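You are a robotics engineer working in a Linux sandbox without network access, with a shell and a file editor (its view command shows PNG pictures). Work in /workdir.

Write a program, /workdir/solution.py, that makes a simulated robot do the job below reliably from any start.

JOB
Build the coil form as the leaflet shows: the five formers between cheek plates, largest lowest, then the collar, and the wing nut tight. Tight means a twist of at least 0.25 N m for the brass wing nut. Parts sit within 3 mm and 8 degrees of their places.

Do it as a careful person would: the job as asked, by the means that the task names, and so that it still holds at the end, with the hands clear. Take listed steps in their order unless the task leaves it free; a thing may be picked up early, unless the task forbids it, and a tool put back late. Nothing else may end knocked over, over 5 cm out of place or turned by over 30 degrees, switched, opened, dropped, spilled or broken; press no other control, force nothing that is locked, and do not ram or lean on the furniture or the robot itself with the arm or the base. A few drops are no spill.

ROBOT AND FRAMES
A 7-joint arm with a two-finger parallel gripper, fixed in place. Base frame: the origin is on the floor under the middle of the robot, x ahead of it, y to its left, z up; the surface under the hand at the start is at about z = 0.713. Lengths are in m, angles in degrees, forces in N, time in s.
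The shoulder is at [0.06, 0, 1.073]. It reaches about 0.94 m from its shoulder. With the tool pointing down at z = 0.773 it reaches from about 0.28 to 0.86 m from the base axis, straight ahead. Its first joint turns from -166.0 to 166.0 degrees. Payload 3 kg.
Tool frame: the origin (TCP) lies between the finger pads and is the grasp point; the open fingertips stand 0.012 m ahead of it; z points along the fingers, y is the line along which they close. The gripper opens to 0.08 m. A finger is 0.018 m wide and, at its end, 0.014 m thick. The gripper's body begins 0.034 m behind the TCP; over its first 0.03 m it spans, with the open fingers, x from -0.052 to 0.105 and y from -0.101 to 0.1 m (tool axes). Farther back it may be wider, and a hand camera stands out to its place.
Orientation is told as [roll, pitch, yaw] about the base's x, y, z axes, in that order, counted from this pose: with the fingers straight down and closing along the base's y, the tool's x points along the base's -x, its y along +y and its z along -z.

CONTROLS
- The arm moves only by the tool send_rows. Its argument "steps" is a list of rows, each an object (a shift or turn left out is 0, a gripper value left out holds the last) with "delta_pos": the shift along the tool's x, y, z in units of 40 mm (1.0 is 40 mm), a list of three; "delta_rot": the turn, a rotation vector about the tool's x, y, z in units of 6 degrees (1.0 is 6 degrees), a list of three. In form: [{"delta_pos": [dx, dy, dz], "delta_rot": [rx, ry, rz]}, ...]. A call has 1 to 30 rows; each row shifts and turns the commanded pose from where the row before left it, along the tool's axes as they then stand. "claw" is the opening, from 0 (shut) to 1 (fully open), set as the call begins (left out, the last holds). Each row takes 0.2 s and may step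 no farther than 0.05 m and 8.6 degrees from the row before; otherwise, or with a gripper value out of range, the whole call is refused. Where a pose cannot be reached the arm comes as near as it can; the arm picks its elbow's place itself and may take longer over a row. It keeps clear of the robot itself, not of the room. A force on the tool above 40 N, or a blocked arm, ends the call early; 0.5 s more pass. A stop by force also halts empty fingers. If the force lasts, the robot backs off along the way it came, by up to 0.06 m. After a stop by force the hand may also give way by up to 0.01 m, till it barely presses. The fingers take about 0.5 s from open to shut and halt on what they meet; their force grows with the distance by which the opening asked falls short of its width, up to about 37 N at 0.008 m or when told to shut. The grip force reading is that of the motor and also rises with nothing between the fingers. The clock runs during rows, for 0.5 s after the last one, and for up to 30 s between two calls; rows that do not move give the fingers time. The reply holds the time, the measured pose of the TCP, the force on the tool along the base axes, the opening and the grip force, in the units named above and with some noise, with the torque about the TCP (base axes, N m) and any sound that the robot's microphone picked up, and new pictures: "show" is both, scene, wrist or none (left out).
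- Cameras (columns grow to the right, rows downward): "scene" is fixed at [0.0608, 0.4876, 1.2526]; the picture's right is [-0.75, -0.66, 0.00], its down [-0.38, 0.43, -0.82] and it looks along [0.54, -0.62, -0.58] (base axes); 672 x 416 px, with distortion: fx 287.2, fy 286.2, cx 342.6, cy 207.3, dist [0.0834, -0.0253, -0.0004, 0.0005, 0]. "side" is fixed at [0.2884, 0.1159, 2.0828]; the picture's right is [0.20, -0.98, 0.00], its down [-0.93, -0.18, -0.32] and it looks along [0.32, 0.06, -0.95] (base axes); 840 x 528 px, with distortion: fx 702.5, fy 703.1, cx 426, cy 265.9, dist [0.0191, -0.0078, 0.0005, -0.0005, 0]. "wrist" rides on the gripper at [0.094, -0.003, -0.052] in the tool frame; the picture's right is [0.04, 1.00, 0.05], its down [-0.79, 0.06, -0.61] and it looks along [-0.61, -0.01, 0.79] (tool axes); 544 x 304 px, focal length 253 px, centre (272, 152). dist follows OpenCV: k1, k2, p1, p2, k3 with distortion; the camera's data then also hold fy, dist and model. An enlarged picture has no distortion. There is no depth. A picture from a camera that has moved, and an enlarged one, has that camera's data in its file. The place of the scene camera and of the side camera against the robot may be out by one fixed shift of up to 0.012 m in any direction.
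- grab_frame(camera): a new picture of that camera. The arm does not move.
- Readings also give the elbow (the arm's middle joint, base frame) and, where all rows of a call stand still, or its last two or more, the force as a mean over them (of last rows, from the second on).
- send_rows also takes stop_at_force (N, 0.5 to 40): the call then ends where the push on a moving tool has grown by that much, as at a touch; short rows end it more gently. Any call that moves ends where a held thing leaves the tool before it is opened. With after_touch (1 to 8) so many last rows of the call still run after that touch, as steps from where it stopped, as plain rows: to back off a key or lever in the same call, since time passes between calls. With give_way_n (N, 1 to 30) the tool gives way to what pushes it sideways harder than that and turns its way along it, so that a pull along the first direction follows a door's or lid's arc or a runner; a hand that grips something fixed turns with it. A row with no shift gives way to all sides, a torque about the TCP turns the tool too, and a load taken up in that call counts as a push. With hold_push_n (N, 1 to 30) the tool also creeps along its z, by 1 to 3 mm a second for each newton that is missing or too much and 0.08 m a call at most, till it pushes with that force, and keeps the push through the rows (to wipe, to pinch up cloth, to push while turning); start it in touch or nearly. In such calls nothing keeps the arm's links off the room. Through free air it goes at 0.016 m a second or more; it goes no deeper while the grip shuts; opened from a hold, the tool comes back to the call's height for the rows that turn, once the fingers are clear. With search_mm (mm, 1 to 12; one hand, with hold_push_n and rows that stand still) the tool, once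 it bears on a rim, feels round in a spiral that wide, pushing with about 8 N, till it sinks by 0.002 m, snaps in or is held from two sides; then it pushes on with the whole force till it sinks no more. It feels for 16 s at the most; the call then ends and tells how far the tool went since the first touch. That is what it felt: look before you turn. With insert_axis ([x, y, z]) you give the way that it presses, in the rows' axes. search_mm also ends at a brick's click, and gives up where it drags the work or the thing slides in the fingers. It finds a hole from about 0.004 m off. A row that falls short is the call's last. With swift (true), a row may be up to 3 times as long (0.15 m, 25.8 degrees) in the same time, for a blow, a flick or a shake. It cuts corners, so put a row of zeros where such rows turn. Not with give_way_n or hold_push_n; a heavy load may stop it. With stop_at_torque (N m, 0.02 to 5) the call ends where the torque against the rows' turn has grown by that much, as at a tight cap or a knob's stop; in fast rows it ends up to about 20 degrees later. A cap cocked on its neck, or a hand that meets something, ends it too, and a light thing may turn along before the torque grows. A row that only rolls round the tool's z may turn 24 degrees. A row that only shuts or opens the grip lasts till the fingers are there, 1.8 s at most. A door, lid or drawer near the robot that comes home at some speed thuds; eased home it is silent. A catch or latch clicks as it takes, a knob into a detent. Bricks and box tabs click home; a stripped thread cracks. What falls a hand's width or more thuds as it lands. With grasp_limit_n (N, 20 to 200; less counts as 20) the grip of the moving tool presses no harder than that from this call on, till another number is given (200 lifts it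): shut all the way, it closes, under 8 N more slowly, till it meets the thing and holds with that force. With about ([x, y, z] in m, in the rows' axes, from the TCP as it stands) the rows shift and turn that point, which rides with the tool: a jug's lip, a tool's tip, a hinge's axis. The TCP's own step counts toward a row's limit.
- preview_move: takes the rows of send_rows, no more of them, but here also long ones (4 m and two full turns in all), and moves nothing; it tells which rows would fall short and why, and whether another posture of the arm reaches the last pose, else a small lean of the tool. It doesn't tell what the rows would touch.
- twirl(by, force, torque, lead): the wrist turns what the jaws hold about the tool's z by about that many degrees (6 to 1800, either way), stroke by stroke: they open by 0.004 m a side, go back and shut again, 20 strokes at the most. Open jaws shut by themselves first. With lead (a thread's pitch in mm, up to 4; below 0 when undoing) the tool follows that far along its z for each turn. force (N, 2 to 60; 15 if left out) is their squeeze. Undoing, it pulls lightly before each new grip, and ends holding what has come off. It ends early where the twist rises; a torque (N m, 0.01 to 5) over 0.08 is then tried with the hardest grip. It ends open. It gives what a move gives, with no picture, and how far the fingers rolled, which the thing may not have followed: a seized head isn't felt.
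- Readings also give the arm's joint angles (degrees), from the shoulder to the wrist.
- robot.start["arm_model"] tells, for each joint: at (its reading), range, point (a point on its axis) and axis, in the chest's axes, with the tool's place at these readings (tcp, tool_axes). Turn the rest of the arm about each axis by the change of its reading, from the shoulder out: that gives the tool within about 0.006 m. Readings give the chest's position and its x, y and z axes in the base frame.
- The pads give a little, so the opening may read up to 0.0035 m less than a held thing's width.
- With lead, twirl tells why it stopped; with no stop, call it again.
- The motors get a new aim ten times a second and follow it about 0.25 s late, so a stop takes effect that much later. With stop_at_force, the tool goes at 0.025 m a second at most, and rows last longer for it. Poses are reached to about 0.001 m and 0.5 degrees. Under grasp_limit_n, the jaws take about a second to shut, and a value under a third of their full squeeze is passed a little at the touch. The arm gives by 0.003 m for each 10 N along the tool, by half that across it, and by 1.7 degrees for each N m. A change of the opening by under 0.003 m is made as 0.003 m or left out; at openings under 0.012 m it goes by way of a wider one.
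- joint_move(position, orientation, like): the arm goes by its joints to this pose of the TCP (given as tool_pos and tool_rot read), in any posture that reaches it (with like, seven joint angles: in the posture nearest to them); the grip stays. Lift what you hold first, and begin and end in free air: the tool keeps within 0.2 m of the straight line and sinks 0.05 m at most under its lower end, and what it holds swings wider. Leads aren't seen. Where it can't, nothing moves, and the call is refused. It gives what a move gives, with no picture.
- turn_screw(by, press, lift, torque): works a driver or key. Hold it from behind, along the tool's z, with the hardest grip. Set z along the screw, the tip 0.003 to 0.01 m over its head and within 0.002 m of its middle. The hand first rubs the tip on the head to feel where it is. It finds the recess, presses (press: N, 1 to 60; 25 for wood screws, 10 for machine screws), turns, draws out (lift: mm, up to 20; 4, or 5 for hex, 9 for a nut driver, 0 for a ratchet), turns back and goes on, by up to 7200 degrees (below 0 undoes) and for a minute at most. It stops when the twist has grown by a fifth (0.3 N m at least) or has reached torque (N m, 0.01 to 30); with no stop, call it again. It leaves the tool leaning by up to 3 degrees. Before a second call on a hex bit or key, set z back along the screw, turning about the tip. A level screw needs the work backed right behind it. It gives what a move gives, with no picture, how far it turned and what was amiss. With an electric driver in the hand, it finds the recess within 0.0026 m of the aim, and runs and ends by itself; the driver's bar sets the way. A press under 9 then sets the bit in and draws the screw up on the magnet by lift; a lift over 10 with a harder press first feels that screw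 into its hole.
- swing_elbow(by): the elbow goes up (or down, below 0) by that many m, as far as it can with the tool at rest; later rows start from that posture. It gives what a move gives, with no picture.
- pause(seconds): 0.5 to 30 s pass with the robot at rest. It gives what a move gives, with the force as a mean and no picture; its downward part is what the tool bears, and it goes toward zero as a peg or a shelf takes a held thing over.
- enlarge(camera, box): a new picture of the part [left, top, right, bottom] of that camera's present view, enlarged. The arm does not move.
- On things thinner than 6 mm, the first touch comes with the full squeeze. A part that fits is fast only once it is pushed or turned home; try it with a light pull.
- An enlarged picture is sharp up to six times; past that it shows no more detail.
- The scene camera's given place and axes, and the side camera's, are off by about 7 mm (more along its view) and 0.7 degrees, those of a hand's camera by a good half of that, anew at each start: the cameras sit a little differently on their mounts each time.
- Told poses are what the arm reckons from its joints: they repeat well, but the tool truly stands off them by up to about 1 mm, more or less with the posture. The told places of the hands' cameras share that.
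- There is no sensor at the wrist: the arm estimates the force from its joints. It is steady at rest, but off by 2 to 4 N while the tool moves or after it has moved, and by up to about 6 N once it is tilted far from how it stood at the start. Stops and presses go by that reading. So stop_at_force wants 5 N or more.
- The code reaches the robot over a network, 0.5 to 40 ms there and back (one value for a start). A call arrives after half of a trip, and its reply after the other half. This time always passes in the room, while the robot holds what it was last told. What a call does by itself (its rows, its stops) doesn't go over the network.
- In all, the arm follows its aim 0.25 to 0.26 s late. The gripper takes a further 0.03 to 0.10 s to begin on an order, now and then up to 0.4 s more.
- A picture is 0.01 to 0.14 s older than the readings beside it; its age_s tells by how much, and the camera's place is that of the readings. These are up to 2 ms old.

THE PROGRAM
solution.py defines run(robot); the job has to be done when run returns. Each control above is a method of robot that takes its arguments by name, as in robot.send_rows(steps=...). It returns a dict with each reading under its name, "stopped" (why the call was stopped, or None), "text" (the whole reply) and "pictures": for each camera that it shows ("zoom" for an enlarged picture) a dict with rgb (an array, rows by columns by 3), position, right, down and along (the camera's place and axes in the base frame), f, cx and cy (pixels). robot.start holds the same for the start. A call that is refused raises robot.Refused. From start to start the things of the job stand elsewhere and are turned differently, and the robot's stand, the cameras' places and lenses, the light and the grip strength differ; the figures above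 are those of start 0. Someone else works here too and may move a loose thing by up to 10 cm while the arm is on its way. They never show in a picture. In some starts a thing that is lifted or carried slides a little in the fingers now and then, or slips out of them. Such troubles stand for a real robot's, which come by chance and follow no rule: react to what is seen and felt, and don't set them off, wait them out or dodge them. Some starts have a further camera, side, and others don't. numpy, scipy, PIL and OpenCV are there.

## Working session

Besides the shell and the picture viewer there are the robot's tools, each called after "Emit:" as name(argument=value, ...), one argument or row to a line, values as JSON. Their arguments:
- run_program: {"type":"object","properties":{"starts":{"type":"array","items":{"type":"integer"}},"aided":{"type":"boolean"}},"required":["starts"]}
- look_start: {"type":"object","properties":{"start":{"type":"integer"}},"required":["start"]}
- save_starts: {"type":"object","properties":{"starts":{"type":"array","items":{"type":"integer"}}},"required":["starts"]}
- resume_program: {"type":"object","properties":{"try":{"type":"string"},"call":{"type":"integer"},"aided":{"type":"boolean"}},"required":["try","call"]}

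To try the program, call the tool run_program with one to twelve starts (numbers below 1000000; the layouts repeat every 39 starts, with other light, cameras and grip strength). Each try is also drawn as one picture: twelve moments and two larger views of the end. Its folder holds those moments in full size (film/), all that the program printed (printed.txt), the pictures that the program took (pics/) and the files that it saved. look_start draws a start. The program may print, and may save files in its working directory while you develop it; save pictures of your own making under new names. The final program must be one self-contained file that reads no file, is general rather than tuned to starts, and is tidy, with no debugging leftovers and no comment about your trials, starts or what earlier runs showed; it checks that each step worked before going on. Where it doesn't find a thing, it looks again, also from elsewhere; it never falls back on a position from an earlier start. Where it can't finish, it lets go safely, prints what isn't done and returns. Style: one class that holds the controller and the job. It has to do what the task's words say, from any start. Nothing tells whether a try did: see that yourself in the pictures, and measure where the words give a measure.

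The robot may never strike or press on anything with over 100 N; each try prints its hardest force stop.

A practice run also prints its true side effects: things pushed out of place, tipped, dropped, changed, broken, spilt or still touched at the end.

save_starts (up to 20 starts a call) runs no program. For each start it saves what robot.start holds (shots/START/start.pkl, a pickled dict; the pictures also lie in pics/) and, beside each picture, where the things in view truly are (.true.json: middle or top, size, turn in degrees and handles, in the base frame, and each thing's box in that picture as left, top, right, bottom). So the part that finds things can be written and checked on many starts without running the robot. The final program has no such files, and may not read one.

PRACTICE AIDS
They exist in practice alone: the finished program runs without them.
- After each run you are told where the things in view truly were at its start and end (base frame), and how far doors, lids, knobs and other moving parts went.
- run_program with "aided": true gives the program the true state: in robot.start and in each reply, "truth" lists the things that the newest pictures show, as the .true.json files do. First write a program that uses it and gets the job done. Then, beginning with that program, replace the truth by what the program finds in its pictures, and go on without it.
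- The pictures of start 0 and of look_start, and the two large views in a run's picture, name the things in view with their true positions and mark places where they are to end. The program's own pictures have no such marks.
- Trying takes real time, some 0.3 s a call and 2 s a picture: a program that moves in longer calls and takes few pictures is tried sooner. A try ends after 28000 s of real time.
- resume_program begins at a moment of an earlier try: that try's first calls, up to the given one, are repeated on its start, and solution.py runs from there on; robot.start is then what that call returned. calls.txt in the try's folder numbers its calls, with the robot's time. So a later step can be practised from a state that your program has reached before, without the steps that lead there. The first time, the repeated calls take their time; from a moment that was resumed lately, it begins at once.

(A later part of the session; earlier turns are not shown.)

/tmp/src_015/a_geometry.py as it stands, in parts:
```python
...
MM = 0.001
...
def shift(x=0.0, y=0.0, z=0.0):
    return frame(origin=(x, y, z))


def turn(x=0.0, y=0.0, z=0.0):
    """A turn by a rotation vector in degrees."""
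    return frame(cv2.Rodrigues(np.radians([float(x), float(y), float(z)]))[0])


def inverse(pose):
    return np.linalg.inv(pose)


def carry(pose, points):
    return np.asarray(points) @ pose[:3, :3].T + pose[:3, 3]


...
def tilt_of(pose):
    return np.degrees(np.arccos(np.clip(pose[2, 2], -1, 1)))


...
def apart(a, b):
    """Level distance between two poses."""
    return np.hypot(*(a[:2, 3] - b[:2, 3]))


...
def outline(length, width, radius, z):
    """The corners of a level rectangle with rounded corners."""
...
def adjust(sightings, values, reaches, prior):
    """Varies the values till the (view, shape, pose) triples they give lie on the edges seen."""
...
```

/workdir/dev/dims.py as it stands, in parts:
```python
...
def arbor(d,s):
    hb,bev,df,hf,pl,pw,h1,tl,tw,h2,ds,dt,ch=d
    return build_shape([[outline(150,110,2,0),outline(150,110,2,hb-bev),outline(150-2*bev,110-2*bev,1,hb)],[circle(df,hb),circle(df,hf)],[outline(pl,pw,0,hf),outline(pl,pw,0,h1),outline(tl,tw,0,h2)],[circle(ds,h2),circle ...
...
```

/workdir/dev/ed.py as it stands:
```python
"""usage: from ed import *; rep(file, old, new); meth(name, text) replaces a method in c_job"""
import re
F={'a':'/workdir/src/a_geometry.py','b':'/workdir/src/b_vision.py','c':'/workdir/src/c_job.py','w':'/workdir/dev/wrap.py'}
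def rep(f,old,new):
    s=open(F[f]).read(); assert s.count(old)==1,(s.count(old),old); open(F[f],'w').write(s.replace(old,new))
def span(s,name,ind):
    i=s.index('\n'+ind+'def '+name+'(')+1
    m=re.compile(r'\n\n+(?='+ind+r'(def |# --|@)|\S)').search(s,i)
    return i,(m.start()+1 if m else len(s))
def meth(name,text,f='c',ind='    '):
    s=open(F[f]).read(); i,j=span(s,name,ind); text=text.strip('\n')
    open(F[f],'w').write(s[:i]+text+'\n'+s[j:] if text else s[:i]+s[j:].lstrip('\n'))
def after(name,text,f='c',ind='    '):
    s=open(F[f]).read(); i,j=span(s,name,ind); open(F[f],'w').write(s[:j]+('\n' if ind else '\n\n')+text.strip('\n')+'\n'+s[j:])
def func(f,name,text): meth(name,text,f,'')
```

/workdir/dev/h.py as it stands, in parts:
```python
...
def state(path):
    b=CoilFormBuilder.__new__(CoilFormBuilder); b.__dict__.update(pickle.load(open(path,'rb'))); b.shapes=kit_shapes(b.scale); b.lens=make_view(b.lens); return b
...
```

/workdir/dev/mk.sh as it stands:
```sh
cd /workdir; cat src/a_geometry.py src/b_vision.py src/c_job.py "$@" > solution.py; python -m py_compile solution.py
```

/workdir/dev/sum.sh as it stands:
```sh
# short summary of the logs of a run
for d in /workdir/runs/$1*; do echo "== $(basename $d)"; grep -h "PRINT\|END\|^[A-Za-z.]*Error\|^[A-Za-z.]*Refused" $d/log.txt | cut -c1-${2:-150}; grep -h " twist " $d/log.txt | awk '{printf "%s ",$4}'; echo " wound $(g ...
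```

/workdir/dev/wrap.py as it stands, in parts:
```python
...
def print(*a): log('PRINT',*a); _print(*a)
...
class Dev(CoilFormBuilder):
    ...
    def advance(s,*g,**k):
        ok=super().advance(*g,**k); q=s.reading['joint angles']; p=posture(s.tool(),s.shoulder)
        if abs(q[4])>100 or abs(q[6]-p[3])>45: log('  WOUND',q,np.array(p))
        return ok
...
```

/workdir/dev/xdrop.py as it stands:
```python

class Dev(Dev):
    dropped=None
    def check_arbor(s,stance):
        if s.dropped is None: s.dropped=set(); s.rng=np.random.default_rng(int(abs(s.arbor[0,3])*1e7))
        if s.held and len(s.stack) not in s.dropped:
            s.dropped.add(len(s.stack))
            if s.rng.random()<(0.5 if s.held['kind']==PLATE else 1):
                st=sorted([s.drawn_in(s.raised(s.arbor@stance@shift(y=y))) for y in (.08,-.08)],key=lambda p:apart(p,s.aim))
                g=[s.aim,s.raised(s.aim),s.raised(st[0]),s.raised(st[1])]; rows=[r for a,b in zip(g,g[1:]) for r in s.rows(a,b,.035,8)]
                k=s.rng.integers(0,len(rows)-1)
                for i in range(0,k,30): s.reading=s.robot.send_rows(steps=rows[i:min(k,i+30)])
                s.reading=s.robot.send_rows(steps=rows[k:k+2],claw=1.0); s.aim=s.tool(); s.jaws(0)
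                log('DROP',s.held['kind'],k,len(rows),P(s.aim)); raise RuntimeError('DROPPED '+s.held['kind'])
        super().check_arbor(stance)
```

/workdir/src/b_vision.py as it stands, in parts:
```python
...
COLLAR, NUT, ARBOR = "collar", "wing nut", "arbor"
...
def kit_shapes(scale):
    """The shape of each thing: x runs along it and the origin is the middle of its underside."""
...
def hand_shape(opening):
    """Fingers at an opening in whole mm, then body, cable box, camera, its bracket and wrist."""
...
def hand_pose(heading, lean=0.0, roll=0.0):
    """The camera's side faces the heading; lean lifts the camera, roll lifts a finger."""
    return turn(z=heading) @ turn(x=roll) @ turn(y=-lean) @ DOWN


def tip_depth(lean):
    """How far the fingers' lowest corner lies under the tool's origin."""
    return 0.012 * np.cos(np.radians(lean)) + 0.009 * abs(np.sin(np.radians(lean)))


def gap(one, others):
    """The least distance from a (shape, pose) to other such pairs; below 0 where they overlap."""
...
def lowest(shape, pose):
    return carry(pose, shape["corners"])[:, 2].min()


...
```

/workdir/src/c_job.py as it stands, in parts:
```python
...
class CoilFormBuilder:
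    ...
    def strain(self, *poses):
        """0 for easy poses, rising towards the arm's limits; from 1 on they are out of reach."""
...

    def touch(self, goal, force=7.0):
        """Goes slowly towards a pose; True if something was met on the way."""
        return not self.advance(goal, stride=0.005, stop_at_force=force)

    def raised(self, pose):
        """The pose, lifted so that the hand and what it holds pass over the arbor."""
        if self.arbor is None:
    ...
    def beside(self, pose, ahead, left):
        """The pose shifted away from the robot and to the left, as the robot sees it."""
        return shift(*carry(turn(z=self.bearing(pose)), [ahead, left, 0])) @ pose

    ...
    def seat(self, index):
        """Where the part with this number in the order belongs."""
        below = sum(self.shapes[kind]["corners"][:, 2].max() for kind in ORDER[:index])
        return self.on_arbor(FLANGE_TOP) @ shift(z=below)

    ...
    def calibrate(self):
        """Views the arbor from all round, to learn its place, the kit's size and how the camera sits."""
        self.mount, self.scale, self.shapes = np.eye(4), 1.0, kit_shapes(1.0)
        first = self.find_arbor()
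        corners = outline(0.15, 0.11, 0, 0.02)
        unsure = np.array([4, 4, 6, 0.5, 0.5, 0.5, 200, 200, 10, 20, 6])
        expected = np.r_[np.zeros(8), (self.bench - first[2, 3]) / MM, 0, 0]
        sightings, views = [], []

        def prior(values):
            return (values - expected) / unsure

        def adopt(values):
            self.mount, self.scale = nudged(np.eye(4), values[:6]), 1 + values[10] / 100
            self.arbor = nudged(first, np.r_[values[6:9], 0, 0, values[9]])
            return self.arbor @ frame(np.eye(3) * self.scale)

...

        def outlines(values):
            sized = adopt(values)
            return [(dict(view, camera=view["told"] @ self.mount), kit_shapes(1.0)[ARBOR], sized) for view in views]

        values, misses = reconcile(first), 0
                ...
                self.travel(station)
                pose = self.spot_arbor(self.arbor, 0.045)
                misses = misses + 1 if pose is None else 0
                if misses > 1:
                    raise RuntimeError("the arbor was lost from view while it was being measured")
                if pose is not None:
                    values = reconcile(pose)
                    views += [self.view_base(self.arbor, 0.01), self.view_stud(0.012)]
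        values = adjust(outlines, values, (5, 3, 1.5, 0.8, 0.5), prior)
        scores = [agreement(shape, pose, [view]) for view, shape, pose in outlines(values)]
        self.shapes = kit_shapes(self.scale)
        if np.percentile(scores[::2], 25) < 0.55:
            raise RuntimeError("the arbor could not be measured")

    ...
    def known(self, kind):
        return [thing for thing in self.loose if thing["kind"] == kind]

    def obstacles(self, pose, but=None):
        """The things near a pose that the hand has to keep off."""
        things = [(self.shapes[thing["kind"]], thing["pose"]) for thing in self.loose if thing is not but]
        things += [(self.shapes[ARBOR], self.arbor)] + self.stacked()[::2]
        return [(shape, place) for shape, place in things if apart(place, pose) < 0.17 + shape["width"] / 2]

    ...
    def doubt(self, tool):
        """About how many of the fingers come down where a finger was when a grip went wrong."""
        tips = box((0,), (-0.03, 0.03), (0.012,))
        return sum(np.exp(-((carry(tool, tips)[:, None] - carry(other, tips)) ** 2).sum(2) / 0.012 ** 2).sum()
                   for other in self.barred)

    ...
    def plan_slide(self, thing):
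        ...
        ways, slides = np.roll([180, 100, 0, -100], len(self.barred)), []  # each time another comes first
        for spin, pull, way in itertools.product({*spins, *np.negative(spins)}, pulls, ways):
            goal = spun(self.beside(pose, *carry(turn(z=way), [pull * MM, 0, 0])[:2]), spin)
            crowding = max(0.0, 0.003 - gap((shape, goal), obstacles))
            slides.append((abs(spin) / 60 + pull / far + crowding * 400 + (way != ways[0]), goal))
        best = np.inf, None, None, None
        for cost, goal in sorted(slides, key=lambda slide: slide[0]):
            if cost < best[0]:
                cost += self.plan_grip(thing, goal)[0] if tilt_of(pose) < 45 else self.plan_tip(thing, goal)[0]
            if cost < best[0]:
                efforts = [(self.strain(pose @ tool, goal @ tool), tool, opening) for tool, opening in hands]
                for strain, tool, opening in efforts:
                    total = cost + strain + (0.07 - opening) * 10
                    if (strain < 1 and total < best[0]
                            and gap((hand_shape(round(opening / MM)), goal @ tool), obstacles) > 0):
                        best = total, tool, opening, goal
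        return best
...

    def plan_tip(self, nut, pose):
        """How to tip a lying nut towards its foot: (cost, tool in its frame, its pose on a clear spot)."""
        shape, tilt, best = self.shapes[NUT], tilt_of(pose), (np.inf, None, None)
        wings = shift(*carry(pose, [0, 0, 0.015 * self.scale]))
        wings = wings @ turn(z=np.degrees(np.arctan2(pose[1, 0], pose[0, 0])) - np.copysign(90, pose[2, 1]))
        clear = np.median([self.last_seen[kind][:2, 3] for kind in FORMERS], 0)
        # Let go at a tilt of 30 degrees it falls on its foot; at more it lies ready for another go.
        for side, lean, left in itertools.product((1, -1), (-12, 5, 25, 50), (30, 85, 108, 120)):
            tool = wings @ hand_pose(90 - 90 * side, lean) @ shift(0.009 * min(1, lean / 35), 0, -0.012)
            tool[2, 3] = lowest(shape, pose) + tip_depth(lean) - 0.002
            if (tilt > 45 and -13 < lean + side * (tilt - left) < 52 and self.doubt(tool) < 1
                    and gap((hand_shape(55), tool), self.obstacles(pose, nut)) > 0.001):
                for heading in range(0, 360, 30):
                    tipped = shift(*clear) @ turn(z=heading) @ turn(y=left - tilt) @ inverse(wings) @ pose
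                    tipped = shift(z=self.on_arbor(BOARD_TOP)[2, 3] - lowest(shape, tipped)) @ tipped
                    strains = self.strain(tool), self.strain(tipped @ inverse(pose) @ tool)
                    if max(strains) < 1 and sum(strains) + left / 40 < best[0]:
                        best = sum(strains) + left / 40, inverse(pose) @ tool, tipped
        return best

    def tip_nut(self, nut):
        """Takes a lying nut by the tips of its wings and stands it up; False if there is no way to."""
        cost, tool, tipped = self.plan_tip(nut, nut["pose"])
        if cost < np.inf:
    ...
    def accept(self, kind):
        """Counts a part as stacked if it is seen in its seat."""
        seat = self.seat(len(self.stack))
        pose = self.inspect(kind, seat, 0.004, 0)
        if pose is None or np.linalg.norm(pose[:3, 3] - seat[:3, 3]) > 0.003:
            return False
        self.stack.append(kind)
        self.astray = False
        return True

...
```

View /workdir/dev/a.png

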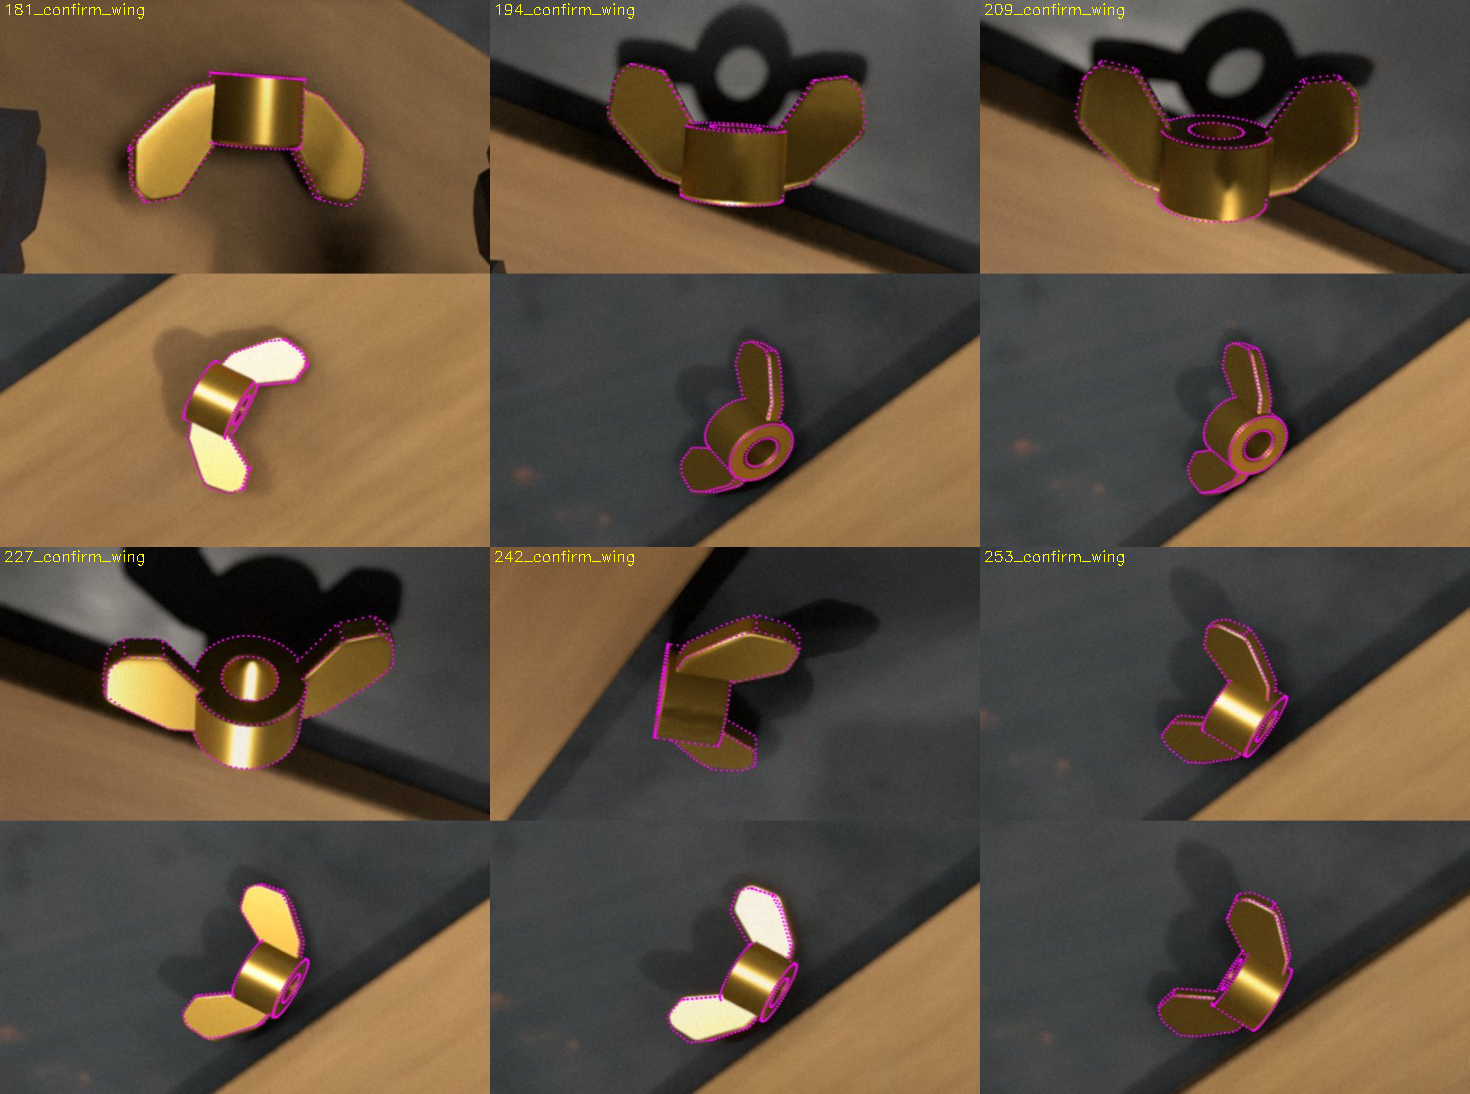

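```bash
cd /workdir/dev && python - <<'E'
from ed import *
meth('plan_tip','''
    def plan_tip(self, nut, pose):
        """How to tip a lying nut towards its foot: (cost, tool in its frame, its pose on a clear spot)."""
        shape, tilt, best = self.shapes[NUT], tilt_of(pose), (np.inf, None, None)
        wings = shift(*carry(pose, [0, 0, 0.015 * self.scale]))
        wings = wings @ turn(z=np.degrees(np.arctan2(pose[1, 0], pose[0, 0])) - np.copysign(90, pose[2, 1]))
        clear = shift(*np.median([self.last_seen[kind][:3, 3] for kind in FORMERS], 0))
        # Let go at a tilt of 30 degrees it falls on its foot; at more it lies ready for another go.
        for side, lean, left in itertools.product((1, -1), (-12, 5, 25), (30, 85, 120, tilt)):
            tool = wings @ hand_pose(90 - 90 * side, lean) @ shift(lean / 4 * MM, 0, -0.012)
            tool[2, 3] = lowest(shape, pose) + tip_depth(lean) - 0.002
            if (tilt > 45 and -13 < lean + side * (tilt - left) < 52 and self.doubt(tool) < 1
                    and gap((hand_shape(55), tool), self.obstacles(pose, nut)) > 0.001):
                for heading in range(0, 360, 30):
                    tipped = clear @ turn(z=heading) @ turn(y=left - tilt) @ inverse(wings) @ pose
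                    tipped = shift(z=clear[2, 3] - lowest(shape, tipped)) @ tipped
                    strains = [self.strain(tool), self.strain(tipped @ inverse(pose) @ tool),
                               self.strain(clear @ hand_pose(heading, -12)) if left > 45 else 0]
                    cost = sum(strains) + left / 30 + max(5, lean) / 15
                    if max(strains) < 1 and cost < best[0]:
                        best = cost, inverse(pose) @ tool, tipped
        return best
''')
meth('touch','''
    def touch(self, goal, force=7.0):
        """Goes slowly towards a pose, the slower the nearer it is; True if something was met."""
        stride = np.clip(np.linalg.norm((goal - self.aim)[:3, 3]) / 8, 0.0025, 0.005)
        return not self.advance(goal, stride=stride, stop_at_force=force)
''')
rep('c','''        def outlines(values):
            sized = adopt(values)
            return [(dict(view, camera=view["told"] @ self.mount), kit_shapes(1.0)[ARBOR], sized) for view in views]
''','''        def outlines(values, shape=whole):
            sized = adopt(values)
            return [(dict(view, camera=view["told"] @ self.mount), shape, sized) for view in views]
''')
rep('c','''        corners = outline(0.15, 0.11, 0, 0.02)
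''','''        whole, corners = self.shapes[ARBOR], outline(0.15, 0.11, 0, 0.02)
''')
rep('c','''        values = adjust(outlines, values, (5, 3, 1.5, 0.8, 0.5), prior)
''','''        values = adjust(outlines, values, (5, 3, 1.5), prior)
        # The light shifts the rounded edges of the base, so that in the end they count for less.
        crisp = dict(whole, edges=whole["edges"].copy())
        crisp["edges"][np.hypot(*whole["edges"][:, 0, :2].T) > 0.03, 1] /= 6
        values = adjust(lambda v: outlines(v, crisp), values, (3, 1.5, 0.8, 0.5), prior)
''')
rep('c','''if pose is None or np.linalg.norm(pose[:3, 3] - seat[:3, 3]) > 0.003:''','''if pose is None or apart(pose, seat) > 0.0025 or abs((pose - seat)[2, 3]) > 0.0035 or tilt_of(pose) > 4:''')
E
cat > t11.py <<'E'
from h import *
# tipping plans for a lying nut at every heading, in several places
import collections
for run,st in [('021_start208',607),('021_start200',482),('021_start211',None),('021_start198',None)]:
    if st is None: st=max(int(os.path.basename(f)[2:-4]) for f in glob.glob(f'/workdir/runs/{run}/ov/st*.pkl'))
    b=state(f'/workdir/runs/{run}/ov/st{st}.pkl'); nut=b.known(NUT)[0]; out=[]
    for far in (-.08,0,.1):
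      out=[]
      for yaw in range(0,360,20):
        p=b.beside(shift(*nut['pose'][:2,3],b.arbor[2,3]+.018)@turn(z=yaw)@turn(x=90)@turn(z=17),far,0)
        c,t,g=b.plan_tip(nut,p)
        out.append('--' if t is None else '%d>%d'%(round(180-tilt_of(p@t)),round(tilt_of(g))))
      print(run,'r %.2f'%np.hypot(*(p[:2,3]-b.shoulder[:2])),' '.join(out))
E
python t11.py
```

```text
021_start208 r 0.53 12>30 12>30 12>30 12>30 12>30 12>30 12>30 12>30 5>85 5>85 5>85 12>90 5>85 5>85 12>30 12>30 12>30 12>30
021_start208 r 0.61 12>30 12>30 12>30 12>30 12>30 12>30 12>30 12>30 5>85 5>85 5>85 12>30 12>30 12>30 12>30 12>30 12>30 12>30
021_start208 r 0.71 12>30 12>30 12>30 12>30 12>30 12>30 12>30 12>30 5>85 5>85 12>30 12>30 12>30 12>30 12>30 12>30 12>30 12>30
021_start200 r 0.35 12>30 12>30 12>30 12>30 12>30 12>30 12>30 12>30 12>30 5>90 5>90 12>30 12>30 12>30 5>90 5>90 12>30 12>30
021_start200 r 0.43 12>30 12>30 12>30 12>30 12>30 12>30 12>30 12>30 5>90 5>90 5>90 5>90 5>90 12>30 12>30 12>30 12>30 12>30
021_start200 r 0.53 12>30 12>30 12>30 12>30 12>30 12>30 12>30 12>30 5>90 5>90 5>90 5>85 5>85 5>85 12>30 12>30 12>30 12>30
021_start211 r 0.52 12>30 12>30 12>30 12>30 12>30 12>30 12>30 12>30 5>85 5>85 5>85 12>30 5>85 5>85 12>30 12>30 12>30 12>30
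021_start211 r 0.60 12>30 12>30 12>30 12>30 12>30 12>30 12>30 12>30 5>85 5>85 5>85 12>30 12>30 12>30 12>30 12>30 12>30 12>30
021_start211 r 0.70 12>30 12>30 12>30 12>30 12>30 12>30 12>30 12>30 5>85 5>85 12>30 12>30 12>30 12>30 12>30 12>30 12>30 12>30
021_start198 r 0.36 12>30 12>30 12>30 12>30 12>30 12>30 5>85 5>85 5>85 12>30 12>30 12>30 12>30 12>30 12>30 12>30 12>30 12>30
021_start198 r 0.44 12>30 12>30 12>30 12>30 12>30 12>30 5>85 5>85 12>90 12>90 12>90 12>30 12>30 12>30 12>30 12>30 12>30 12>30
021_start198 r 0.54 12>30 12>30 12>30 12>30 12>30 5>85 5>85 5>85 12>30 12>30 12>30 12>30 12>30 12>30 12>30 12>30 12>30 12>30
```

```bash
cd /workdir && sh dev/mk.sh dev/wrap.py dev/xdrop.py
```

```text
(no output)
```

Emit:
run_program(
  starts=[215,216,217,218,219,220,221,222],
  aided=true,
)

```text
start 215: the program ran to its end; ended at 1819 s after 1351 calls; force stops 0; side effects: none; picture: runs/023_start215/film.png
truly, at the start (base frame, m): former arbor middle [0.344, 0.478, 0.787], turned 107.0 degrees; brown cheek plate middle [-0.024, 0.712, 0.737], turned -19.0 degrees; red coil former middle [0.653, 0.363, 0.733], turned 10.0 degrees; brown cheek plate middle [0.04, 0.652, 0.737], turned 142.0 degrees; yellow coil former middle [0.534, 0.352, 0.733], turned -80.0 degrees; brown cheek plate middle [0.102, 0.592, 0.737], turned -78.0 degrees; green coil former middle [0.594, 0.48, 0.733], turned 138.0 degrees; brown cheek plate middle [0.073, 0.818, 0.737], turned 156.0 degrees; blue coil former middle [0.555, 0.291, 0.733], turned -158.0 degrees; brown cheek plate middle [0.14, 0.751, 0.737], turned -69.0 degrees; white coil former middle [0.495, 0.416, 0.733], turned -150.0 degrees; brown cheek plate middle [0.203, 0.686, 0.737],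 turned 144.0 degrees; clamp collar middle [0.425, 0.334, 0.732], turned 55.0 degrees; brass wing nut middle [0.479, 0.264, 0.737], turned -90.0 degrees
truly, at the end (base frame, m): former arbor middle [0.344, 0.478, 0.787], turned 107.0 degrees; brown cheek plate middle [0.344, 0.478, 0.8], turned 107.0 degrees; red coil former middle [0.344, 0.479, 0.756], turned 107.0 degrees; brown cheek plate middle [0.373, 0.398, 0.727], turned 122.0 degrees; yellow coil former middle [0.344, 0.478, 0.774], turned 107.0 degrees; brown cheek plate middle [0.344, 0.479, 0.748], turned -74.0 degrees; green coil former middle [0.344, 0.478, 0.791], turned 107.0 degrees; brown cheek plate middle [0.344, 0.478, 0.818], turned 105.0 degrees; blue coil former middle [0.344, 0.478, 0.809], turned -73.0 degrees; brown cheek plate middle [0.344, 0.479, 0.765], turned 107.0 degrees; white coil former middle [0.346, 0.41, 0.729], turned -78.0 degrees; brown cheek plate middle [0.344, 0.478, 0.783], turned 106.0 degrees; clamp collar middle [0.425, 0.334, 0.732], turned 55.0 degrees; brass wing nut middle [0.48, 0.264, 0.737], turned -90.0 degrees; cheek board middle [0.087, 0.701, 0.726], turned -45.0 degrees; former board middle [0.551, 0.372, 0.722], turned -56.0 degrees
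Trying again: DROPPED cheek plate.
Trying again: the cheek plate slipped out of the fingers.
Trying again: the cheek plate slipped out of the fingers.
Trying again: DROPPED red former.
Trying again: the fingers landed on something beside the cheek plate.
Trying again: DROPPED cheek plate.
Trying again: the cheek plate is not where it was.
Trying again: the fingers landed on something beside the cheek plate.
Trying again: DROPPED yellow former.
Trying again: the cheek plate slipped out of the fingers.
Trying again: the cheek plate is not where it was.
Trying again: DROPPED green former.
Trying again: DROPPED cheek plate.
Trying again: the fingers did not close on the cheek plate.
Trying again: the cheek plate slipped out of the fingers.
Trying again: the fingers landed on something beside the cheek plate.
Trying again: the fingers landed on something beside the cheek plate.
Trying again: DROPPED blue former.
Trying again: the fingers landed on something beside the cheek plate.
Trying again: the fingers landed on something beside the cheek plate.
Trying again: the fingers landed on something beside the cheek plate.
Trying again: the fingers landed on something beside the cheek plate.
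Trying again: the fingers landed on something beside the cheek plate.
Trying again: the fingers landed on something beside the cheek plate.
Trying again: the fingers landed on something beside the cheek plate.
Trying again: the fingers landed on something beside the cheek plate.
Trying again: the fingers landed on something beside the cheek plate.
Trying again: the cheek plate cannot be gripped as it lies.
Trying again: DROPPED white former.
Trying again: the white former is out of reach.
Trying again: the white former is out of reach.
Trying again: the white former is out of reach.
Trying again: the white former is out of reach.
Trying again: the white former is out of reach.
Trying again: the white former is out of reach.
Trying again: the white former is out of reach.
Trying again: the white former is out of reach.
Trying again: the white former is out of reach.
Trying again: the white former is out of reach.
Stopped, as the white former is out of reach. Not done: fit the white former, fit the cheek plate, fit the collar, fit the wing nut, tighten the wing nut.

start 216: the program ran to its end; ended at 1112 s after 881 calls; force stops 1, the hardest at 61 N; side effects: none; picture: runs/023_start216/film.png
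truly, at the start (base frame, m): former arbor middle [0.352, 0.421, 0.776], turned -23.0 degrees; brown cheek plate middle [-0.003, 0.62, 0.728], turned -42.0 degrees; red coil former middle [0.496, 0.24, 0.722], turned -12.0 degrees; brown cheek plate middle [0.055, 0.55, 0.728], turned 120.0 degrees; yellow coil former middle [0.618, 0.299, 0.722], turned -47.0 degrees; brown cheek plate middle [0.107, 0.486, 0.728], turned 141.0 degrees; green coil former middle [0.519, 0.378, 0.722], turned 127.0 degrees; brown cheek plate middle [0.111, 0.713, 0.728], turned -56.0 degrees; blue coil former middle [0.546, 0.189, 0.722], turned 167.0 degrees; brown cheek plate middle [0.169, 0.644, 0.728], turned -26.0 degrees; white coil former middle [0.439, 0.289, 0.722], turned -41.0 degrees; brown cheek plate middle [0.224, 0.577, 0.728], turned -19.0 degrees; clamp collar middle [0.399, 0.228, 0.72], turned -75.0 degrees; brass wing nut middle [0.444, 0.189, 0.725], turned 175.0 degrees; cheek board middle [0.112, 0.6, 0.716], turned -51.0 degrees
truly, at the end (base frame, m): former arbor middle [0.352, 0.42, 0.776], turned -23.0 degrees; brown cheek plate middle [0.075, 0.623, 0.718], turned -31.0 degrees; red coil former middle [0.352, 0.421, 0.745], turned -23.0 degrees; brown cheek plate middle [0.352, 0.421, 0.807], turned -23.0 degrees; yellow coil former middle [0.352, 0.421, 0.763], turned -23.0 degrees; brown cheek plate middle [0.352, 0.421, 0.79], turned 157.0 degrees; green coil former middle [0.352, 0.421, 0.781], turned 158.0 degrees; brown cheek plate middle [0.352, 0.42, 0.737], turned 157.0 degrees; blue coil former middle [0.352, 0.421, 0.798], turned 157.0 degrees; brown cheek plate middle [0.352, 0.421, 0.754], turned -23.0 degrees; white coil former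 middle [0.352, 0.42, 0.816], turned -23.0 degrees; brown cheek plate middle [0.352, 0.421, 0.772], turned -23.0 degrees; clamp collar middle [0.399, 0.228, 0.72], turned -75.0 degrees; brass wing nut middle [0.444, 0.189, 0.725], turned 175.0 degrees; cheek board middle [0.126, 0.605, 0.716], turned -49.0 degrees
Trying again: the cheek plate slipped out of the fingers.
Trying again: DROPPED red former.
Trying again: DROPPED yellow former.
Trying again: DROPPED green former.
Trying again: the fingers landed on something beside the cheek plate.
Trying again: DROPPED blue former.
Trying again: the fingers landed on something beside the cheek plate.
Trying again: the fingers landed on something beside the cheek plate.
Trying again: the fingers landed on something beside the cheek plate.
Trying again: DROPPED white former.
Trying again: the fingers landed on something beside the cheek plate.
Trying again: the fingers landed on something beside the cheek plate.
Trying again: the fingers landed on something beside the cheek plate.
Trying again: the fingers landed on something beside the cheek plate.
Trying again: the fingers landed on something beside the cheek plate.
Trying again: the arm was stopped: stopped in row 2: the force on the tool passed its limit at 61 N (the readings are from after the stop); the commanded pose is now the measured one.
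Trying again: the fingers landed on something beside the cheek plate.
Trying again: the fingers landed on something beside the cheek plate.
Trying again: the fingers landed on something beside the cheek plate.
Trying again: the cheek plate is not where it was.
Trying again: the fingers landed on something beside the cheek plate.
Stopped, as the fingers landed on something beside the cheek plate. Not done: fit the cheek plate, fit the collar, fit the wing nut, tighten the wing nut.

start 217: the program ran to its end; ended at 1380 s after 1039 calls; force stops 0; side effects: none; picture: runs/023_start217/film.png
truly, at the start (base frame, m): former arbor middle [0.36, 0.513, 0.781], turned 78.0 degrees; brown cheek plate middle [0.017, 0.759, 0.725], turned 80.0 degrees; red coil former middle [0.648, 0.394, 0.72], turned -63.0 degrees; brown cheek plate middle [0.06, 0.677, 0.725], turned -74.0 degrees; yellow coil former middle [0.539, 0.381, 0.72], turned -62.0 degrees; brown cheek plate middle [0.091, 0.596, 0.725], turned -54.0 degrees; green coil former middle [0.525, 0.481, 0.72], turned 1.0 degrees; brown cheek plate middle [0.155, 0.826, 0.725], turned 107.0 degrees; blue coil former middle [0.564, 0.282, 0.72], turned 71.0 degrees; brown cheek plate middle [0.192, 0.733, 0.725], turned 117.0 degrees; white coil former middle [0.485, 0.406, 0.72], turned -58.0 degrees; brown cheek plate middle [0.22, 0.656, 0.725], turned -65.0 degrees; clamp collar middle [0.421, 0.33, 0.719], turned 148.0 degrees; brass wing nut middle [0.523, 0.248, 0.724], turned 96.0 degrees; former board middle [0.55, 0.363, 0.709], turned -41.0 degrees
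truly, at the end (base frame, m): former arbor middle [0.36, 0.513, 0.781], turned 78.0 degrees; brown cheek plate middle [0.36, 0.513, 0.757], turned 78.0 degrees; red coil former middle [0.36, 0.513, 0.748], turned 77.0 degrees; brown cheek plate middle [0.36, 0.512, 0.777], turned 78.0 degrees; yellow coil former middle [0.36, 0.513, 0.767], turned -102.0 degrees; brown cheek plate middle [0.36, 0.513, 0.816], turned 79.0 degrees; green coil former middle [0.36, 0.513, 0.787], turned 79.0 degrees; brown cheek plate middle [0.36, 0.513, 0.797], turned -102.0 degrees; blue coil former middle [0.36, 0.512, 0.806], turned 78.0 degrees; brown cheek plate middle [0.36, 0.513, 0.738], turned -102.0 degrees; white coil former middle [0.36, 0.513, 0.826], turned -101.0 degrees; brown cheek plate middle [0.361, 0.596, 0.718], turned 78.0 degrees; clamp collar middle [0.421, 0.33, 0.719], turned 148.0 degrees; brass wing nut middle [0.523, 0.248, 0.724], turned 96.0 degrees; cheek board middle [0.123, 0.703, 0.713], turned -65.0 degrees; coil form leaflet middle [0.599, 0.711, 0.828], turned -44.0 degrees
Trying again: DROPPED cheek plate.
Trying again: DROPPED red former.
Trying again: DROPPED cheek plate.
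Trying again: DROPPED yellow former.
Trying again: DROPPED cheek plate.
Trying again: DROPPED green former.
Trying again: DROPPED cheek plate.
Trying again: the fingers landed on something beside the cheek plate.
Trying again: the fingers landed on something beside the cheek plate.
Trying again: the fingers landed on something beside the cheek plate.
Trying again: DROPPED blue former.
Trying again: the fingers landed on something beside the cheek plate.
Trying again: the fingers landed on something beside the cheek plate.
Trying again: the fingers landed on something beside the cheek plate.
Trying again: DROPPED white former.
Trying again: DROPPED cheek plate.
Trying again: the cheek plate is out of reach.
Trying again: the fingers landed on something beside the cheek plate.
Trying again: the cheek plate is out of reach.
Trying again: the cheek plate is out of reach.
Trying again: the cheek plate is out of reach.
Trying again: the cheek plate is out of reach.
Trying again: the cheek plate is out of reach.
Trying again: the cheek plate is out of reach.
Trying again: the cheek plate is out of reach.
Trying again: the cheek plate is out of reach.
Stopped, as the cheek plate is out of reach. Not done: fit the cheek plate, fit the collar, fit the wing nut, tighten the wing nut.

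start 218: the program ran to its end; ended at 333 s after 318 calls; force stops 0; side effects: none; picture: runs/023_start218/film.png
truly, at the start (base frame, m): former arbor middle [0.533, 0.577, 0.777], turned -118.0 degrees; brown cheek plate middle [0.205, 0.723, 0.722], turned 135.0 degrees; red coil former middle [0.763, 0.353, 0.718], turned 112.0 degrees; brown cheek plate middle [0.254, 0.655, 0.722], turned -49.0 degrees; yellow coil former middle [0.653, 0.355, 0.718], turned -148.0 degrees; brown cheek plate middle [0.312, 0.589, 0.722], turned 98.0 degrees; green coil former middle [0.691, 0.455, 0.718], turned 128.0 degrees; brown cheek plate middle [0.318, 0.808, 0.722], turned 121.0 degrees; blue coil former middle [0.685, 0.273, 0.718], turned 149.0 degrees; brown cheek plate middle [0.374, 0.744, 0.722], turned -47.0 degrees; white coil former middle [0.575, 0.391, 0.718], turned -34.0 degrees; brown cheek plate middle [0.423, 0.683, 0.722], turned 125.0 degrees; clamp collar middle [0.525, 0.317, 0.717], turned -115.0 degrees; brass wing nut middle [0.609, 0.243, 0.722], turned 161.0 degrees
truly, at the end (base frame, m): 
Trying again: DROPPED cheek plate.
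Trying again: the cheek plate is not where it was.
Trying again: the cheek plate slipped out of the fingers.
Trying again: the cheek plate is not where it was.
Trying again: DROPPED red former.
Trying again: the red former is out of reach.
Trying again: the red former is out of reach.
Trying again: the red former is out of reach.
Trying again: the red former is out of reach.
Trying again: the red former is out of reach.
Trying again: the red former is out of reach.
Trying again: the red former is out of reach.
Trying again: the red former is out of reach.
Trying again: the red former is out of reach.
Trying again: the red former is out of reach.
Stopped, as the red former is out of reach. Not done: fit the red former, fit the cheek plate, fit the yellow former, fit the cheek plate, fit the green former, fit the cheek plate, fit the blue former, fit the cheek plate, fit the white former, fit the cheek plate, fit the collar, fit the wing nut, tighten the wing nut.

start 219: the program ran to its end; ended at 1559 s after 1446 calls; force stops 0; side effects: none; picture: runs/023_start219/film.png
truly, at the start (base frame, m): former arbor middle [0.411, 0.534, 0.787], turned 43.0 degrees; brown cheek plate middle [0.019, 0.703, 0.735], turned -33.0 degrees; red coil former middle [0.522, 0.35, 0.728], turned -59.0 degrees; brown cheek plate middle [0.094, 0.665, 0.735], turned 164.0 degrees; yellow coil former middle [0.631, 0.356, 0.728], turned -62.0 degrees; brown cheek plate middle [0.175, 0.63, 0.735], turned -47.0 degrees; green coil former middle [0.551, 0.447, 0.728], turned 77.0 degrees; brown cheek plate middle [0.072, 0.814, 0.735], turned -176.0 degrees; blue coil former middle [0.524, 0.265, 0.728], turned -138.0 degrees; brown cheek plate middle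 [0.154, 0.776, 0.735], turned 152.0 degrees; white coil former middle [0.448, 0.378, 0.728], turned -176.0 degrees; brown cheek plate middle [0.235, 0.738, 0.735], turned -57.0 degrees; clamp collar middle [0.394, 0.319, 0.727], turned -164.0 degrees; brass wing nut middle [0.459, 0.247, 0.732], turned 75.0 degrees; former board middle [0.527, 0.354, 0.717], turned -49.0 degrees
truly, at the end (base frame, m): former arbor middle [0.411, 0.534, 0.787], turned 43.0 degrees; brown cheek plate middle [0.411, 0.534, 0.764], turned -138.0 degrees; red coil former middle [0.411, 0.534, 0.755], turned -138.0 degrees; brown cheek plate middle [0.411, 0.534, 0.783], turned -138.0 degrees; yellow coil former middle [0.411, 0.534, 0.774], turned -138.0 degrees; brown cheek plate middle [0.411, 0.534, 0.746], turned 42.0 degrees; green coil former middle [0.411, 0.534, 0.793], turned -137.0 degrees; brown cheek plate middle [0.411, 0.534, 0.802], turned 43.0 degrees; blue coil former middle [0.411, 0.534, 0.812], turned 42.0 degrees; brown cheek plate middle [0.411, 0.534, 0.84], turned 42.0 degrees; white coil former middle [0.411, 0.534, 0.83], turned -138.0 degrees; brown cheek plate middle [0.411, 0.534, 0.821], turned 43.0 degrees; clamp collar middle [0.443, 0.505, 0.848], turned -111.0 degrees; brass wing nut middle [0.459, 0.247, 0.732], turned 75.0 degrees; former board middle [0.527, 0.354, 0.717], turned -49.0 degrees
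Trying again: the cheek plate slipped out of the fingers.
Trying again: DROPPED red former.
Trying again: DROPPED cheek plate.
Trying again: the fingers did not close on the cheek plate.
Trying again: DROPPED yellow former.
Trying again: the yellow former is not where it was.
Trying again: DROPPED green former.
Trying again: the fingers landed on something beside the cheek plate.
Trying again: DROPPED blue former.
Trying again: DROPPED cheek plate.
Trying again: the fingers landed on something beside the cheek plate.
Trying again: the fingers landed on something beside the cheek plate.
Trying again: DROPPED white former.
Trying again: the fingers landed on something beside the cheek plate.
Trying again: DROPPED collar.
Trying again: the collar was not found.
Trying again: the collar was not found.
Trying again: the collar was not found.
Trying again: the collar was not found.
Trying again: the collar was not found.
Trying again: the collar was not found.
Trying again: the collar was not found.
Trying again: the collar was not found.
Trying again: the collar was not found.
Trying again: the collar was not found.
Stopped, as the collar was not found. Not done: fit the collar, fit the wing nut, tighten the wing nut.

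start 220: the program ran to its end; ended at 1303 s after 905 calls; force stops 1, the hardest at 40 N; side effects: none; picture: runs/023_start220/film.png
truly, at the start (base frame, m): former arbor middle [0.698, 0.264, 0.779], turned 161.0 degrees; brown cheek plate middle [0.375, 0.448, 0.725], turned -28.0 degrees; red coil former middle [0.924, 0.031, 0.72], turned -84.0 degrees; brown cheek plate middle [0.452, 0.393, 0.725], turned -21.0 degrees; yellow coil former middle [0.79, 0.051, 0.72], turned 117.0 degrees; brown cheek plate middle [0.527, 0.342, 0.725], turned -21.0 degrees; green coil former middle [0.829, 0.145, 0.72], turned -142.0 degrees; brown cheek plate middle [0.442, 0.56, 0.725], turned -25.0 degrees; blue coil former middle [0.827, -0.001, 0.72], turned 127.0 degrees; brown cheek plate middle [0.517, 0.508, 0.725], turned -24.0 degrees; white coil former middle [0.715, 0.102, 0.72], turned -134.0 degrees; brown cheek plate middle [0.599, 0.451, 0.725], turned -45.0 degrees; clamp collar middle [0.693, 0.009, 0.719], turned -78.0 degrees; brass wing nut middle [0.728, -0.067, 0.722], turned -143.0 degrees; cheek board middle [0.485, 0.451, 0.713], turned -33.0 degrees
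truly, at the end (base frame, m): 
Trying again: DROPPED red former.
Trying again: DROPPED cheek plate.
Trying again: DROPPED yellow former.
Trying again: DROPPED cheek plate.
Trying again: the fingers landed on something beside the cheek plate.
Trying again: DROPPED green former.
Trying again: the fingers landed on something beside the cheek plate.
Trying again: DROPPED blue former.
Trying again: the fingers landed on something beside the cheek plate.
Trying again: the fingers landed on something beside the cheek plate.
Trying again: DROPPED cheek plate.
Trying again: the fingers landed on something beside the cheek plate.
Trying again: DROPPED white former.
Trying again: the arm was stopped: stopped in row 2: the arm was blocked (forearm on something outside); the commanded pose is now the measured one.
Trying again: the arm was stopped: stopped in row 2: the arm was blocked (forearm on something outside); the commanded pose is now the measured one.
Trying again: the arm was stopped: stopped in row 2: the arm was blocked (forearm on something outside); the commanded pose is now the measured one.
Trying again: the arm was stopped: stopped in row 2: the arm was blocked; the commanded pose is now the measured one.
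Trying again: the arm was stopped: stopped in row 2: the arm was blocked (forearm on something outside); the commanded pose is now the measured one.
Trying again: the arm was stopped: stopped in row 2: the arm was blocked (forearm on something outside); the commanded pose is now the measured one.
Trying again: the arm was stopped: stopped in row 2: the arm was blocked (forearm on something outside); the commanded pose is now the measured one.
Trying again: the arm was stopped: stopped in row 2: the force on the tool passed its limit at 40 N (the readings are from after the stop); the commanded pose is now the measured one.
Trying again: the arm was stopped: stopped in row 2: the arm was blocked (forearm on something outside); the commanded pose is now the measured one.
Trying again: the arm was stopped: stopped in row 2: the arm was blocked (forearm on something outside); the commanded pose is now the measured one.
Stopped, as the arm was stopped: stopped in row 2: the arm was blocked (forearm on something outside); the commanded pose is now the measured one. Not done: fit the white former, fit the cheek plate, fit the collar, fit the wing nut, tighten the wing nut.

start 221: the program ran to its end; ended at 2324 s after 1567 calls; force stops 2, the hardest at 40 N; side effects: none; picture: runs/023_start221/film.png
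truly, at the start (base frame, m): former arbor middle [0.488, 0.456, 0.784], turned 28.0 degrees; brown cheek plate middle [0.098, 0.328, 0.725], turned -13.0 degrees; red coil former middle [0.709, 0.339, 0.722], turned 11.0 degrees; brown cheek plate middle [0.184, 0.326, 0.725], turned 10.0 degrees; yellow coil former middle [0.792, 0.444, 0.722], turned 29.0 degrees; brown cheek plate middle [0.264, 0.326, 0.725], turned 177.0 degrees; green coil former middle [0.666, 0.47, 0.722], turned -164.0 degrees; brown cheek plate middle [0.101, 0.47, 0.725], turned 175.0 degrees; blue coil former middle [0.778, 0.283, 0.722], turned 176.0 degrees; brown cheek plate middle [0.192, 0.463, 0.725], turned 165.0 degrees; white coil former middle [0.638, 0.354, 0.722], turned 128.0 degrees; brown cheek plate middle [0.271, 0.456, 0.725], turned -19.0 degrees; clamp collar middle [0.655, 0.256, 0.721], turned 68.0 degrees; brass wing nut middle [0.717, 0.239, 0.726], turned 98.0 degrees; cheek board middle [0.185, 0.395, 0.714], turned -3.0 degrees; coil form leaflet middle [0.581, 0.718, 0.832], turned -8.0 degrees
truly, at the end (base frame, m): former arbor middle [0.488, 0.459, 0.784], turned 29.0 degrees; brown cheek plate middle [0.488, 0.459, 0.78], turned 27.0 degrees; red coil former middle [0.489, 0.459, 0.75], turned -152.0 degrees; brown cheek plate middle [0.488, 0.459, 0.82], turned -151.0 degrees; yellow coil former middle [0.488, 0.459, 0.77], turned -151.0 degrees; brown cheek plate middle [0.488, 0.459, 0.74], turned -152.0 degrees; green coil former middle [0.488, 0.459, 0.79], turned 27.0 degrees; brown cheek plate middle [0.488, 0.459, 0.84], turned 26.0 degrees; blue coil former middle [0.488, 0.459, 0.81], turned 27.0 degrees; brown cheek plate middle [0.488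, 0.459, 0.76], turned -152.0 degrees; white coil former middle [0.488, 0.459, 0.83], turned 26.0 degrees; brown cheek plate middle [0.488, 0.459, 0.8], turned -153.0 degrees; clamp collar middle [0.488, 0.459, 0.848], turned -11.0 degrees; brass wing nut middle [0.488, 0.459, 0.866], turned 77.0 degrees; former board middle [0.744, 0.356, 0.71], turned -18.0 degrees; coil form leaflet middle [0.587, 0.749, 0.832], turned -6.0 degrees
Trying again: DROPPED cheek plate.
Trying again: DROPPED red former.
Trying again: the red former was not found.
Trying again: the red former was not found.
Trying again: the red former was not found.
Trying again: the red former was not found.
Trying again: the red former was not found.
Trying again: the red former was not found.
Trying again: the fingers did not close on the red former.
Trying again: DROPPED cheek plate.
Trying again: DROPPED yellow former.
Trying again: DROPPED green former.
Trying again: DROPPED cheek plate.
Trying again: DROPPED blue former.
Trying again: DROPPED cheek plate.
Trying again: the cheek plate is not where it was.
Trying again: DROPPED white former.
Trying again: the arm was stopped: stopped in row 2: the arm was blocked; the commanded pose is now the measured one.
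Trying again: the fingers landed on something beside the white former.
Trying again: the arm was stopped: stopped in row 2: the force on the tool passed its limit at 40 N (the readings are from after the stop); the commanded pose is now the measured one.
Trying again: the arm fell short of its aim.
Trying again: the arm fell short of its aim.
Trying again: the fingers landed on something beside the cheek plate.
Trying again: the fingers landed on something beside the cheek plate.
Trying again: the fingers landed on something beside the cheek plate.
Trying again: the fingers landed on something beside the cheek plate.
Trying again: DROPPED collar.
Trying again: DROPPED wing nut.
Trying again: the fingers landed on something beside the wing nut.
Trying again: the fingers landed on something beside the wing nut.
Trying again: the wing nut is not where it was.
The coil form is built and the wing nut is tight.

start 222: the program ran to its end; ended at 911 s after 668 calls; force stops 0; side effects: none; picture: runs/023_start222/film.png
truly, at the start (base frame, m): former arbor middle [0.307, 0.467, 0.777], turned -171.0 degrees; brown cheek plate middle [0.018, 0.6, 0.725], turned 157.0 degrees; red coil former middle [0.473, 0.263, 0.721], turned -4.0 degrees; brown cheek plate middle [0.097, 0.575, 0.725], turned 161.0 degrees; yellow coil former middle [0.581, 0.322, 0.721], turned -111.0 degrees; brown cheek plate middle [0.181, 0.549, 0.725], turned 157.0 degrees; green coil former middle [0.502, 0.382, 0.721], turned 17.0 degrees; brown cheek plate middle [0.066, 0.726, 0.725], turned -38.0 degrees; blue coil former middle [0.539, 0.208, 0.721], turned -153.0 degrees; brown cheek plate middle [0.14, 0.697, 0.725], turned -39.0 degrees; white coil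 former middle [0.401, 0.266, 0.721], turned -156.0 degrees; brown cheek plate middle [0.222, 0.682, 0.725], turned -19.0 degrees; clamp collar middle [0.373, 0.23, 0.719], turned -62.0 degrees; brass wing nut middle [0.453, 0.158, 0.724], turned 109.0 degrees; cheek board middle [0.12, 0.637, 0.714], turned -17.0 degrees
truly, at the end (base frame, m): former arbor middle [0.307, 0.467, 0.777], turned -171.0 degrees; brown cheek plate middle [0.222, 0.451, 0.713], turned -164.0 degrees; red coil former middle [0.307, 0.467, 0.746], turned 9.0 degrees; brown cheek plate middle [0.306, 0.467, 0.737], turned -171.0 degrees; yellow coil former middle [0.307, 0.467, 0.764], turned 9.0 degrees; brown cheek plate middle [0.306, 0.467, 0.755], turned -171.0 degrees; green coil former middle [0.306, 0.467, 0.782], turned -171.0 degrees; brown cheek plate middle [0.307, 0.467, 0.773], turned -169.0 degrees; blue coil former middle [0.306, 0.467, 0.8], turned 9.0 degrees; brown cheek plate middle [0.307, 0.467, 0.791], turned -171.0 degrees; white coil former middle [0.401, 0.266, 0.721], turned -156.0 degrees; brown cheek plate middle [0.224, 0.511, 0.725], turned 16.0 degrees; clamp collar middle [0.373, 0.23, 0.719], turned -62.0 degrees; brass wing nut middle [0.453, 0.158, 0.724], turned 109.0 degrees; cheek board middle [0.12, 0.637, 0.714], turned -17.0 degrees
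Trying again: DROPPED cheek plate.
Trying again: the red former is not where it was.
Trying again: DROPPED red former.
Trying again: DROPPED yellow former.
Trying again: DROPPED green former.
Trying again: DROPPED blue former.
Trying again: DROPPED cheek plate.
Trying again: the cheek plate is out of reach.
Trying again: the cheek plate is out of reach.
Trying again: the cheek plate is out of reach.
Trying again: the cheek plate is out of reach.
Trying again: the cheek plate is out of reach.
Trying again: the cheek plate is out of reach.
Trying again: the cheek plate is out of reach.
Trying again: the cheek plate is out of reach.
Trying again: the cheek plate is out of reach.
Trying again: the cheek plate is out of reach.
Stopped, as the cheek plate is out of reach. Not done: fit the cheek plate, fit the white former, fit the cheek plate, fit the collar, fit the wing nut, tighten the wing nut.
```

```bash
cd /workdir && sh dev/sum.sh 022 110 | sed 's/PRINT Trying again: //; s/^\([0-9]*\) [0-9]* /\1 /' | grep -v "^-\?0\.[0-9]" | tr '\n' ' ' | sed 's/== /\n== /g'
```

```text
== 022*  wound  grep: /workdir/runs/022*/log.txt: No such file or directory
grep: /workdir/runs/022*/log.txt: No such file or directory
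grep: /workdir/runs/022*/log.txt: No such file or directory
```

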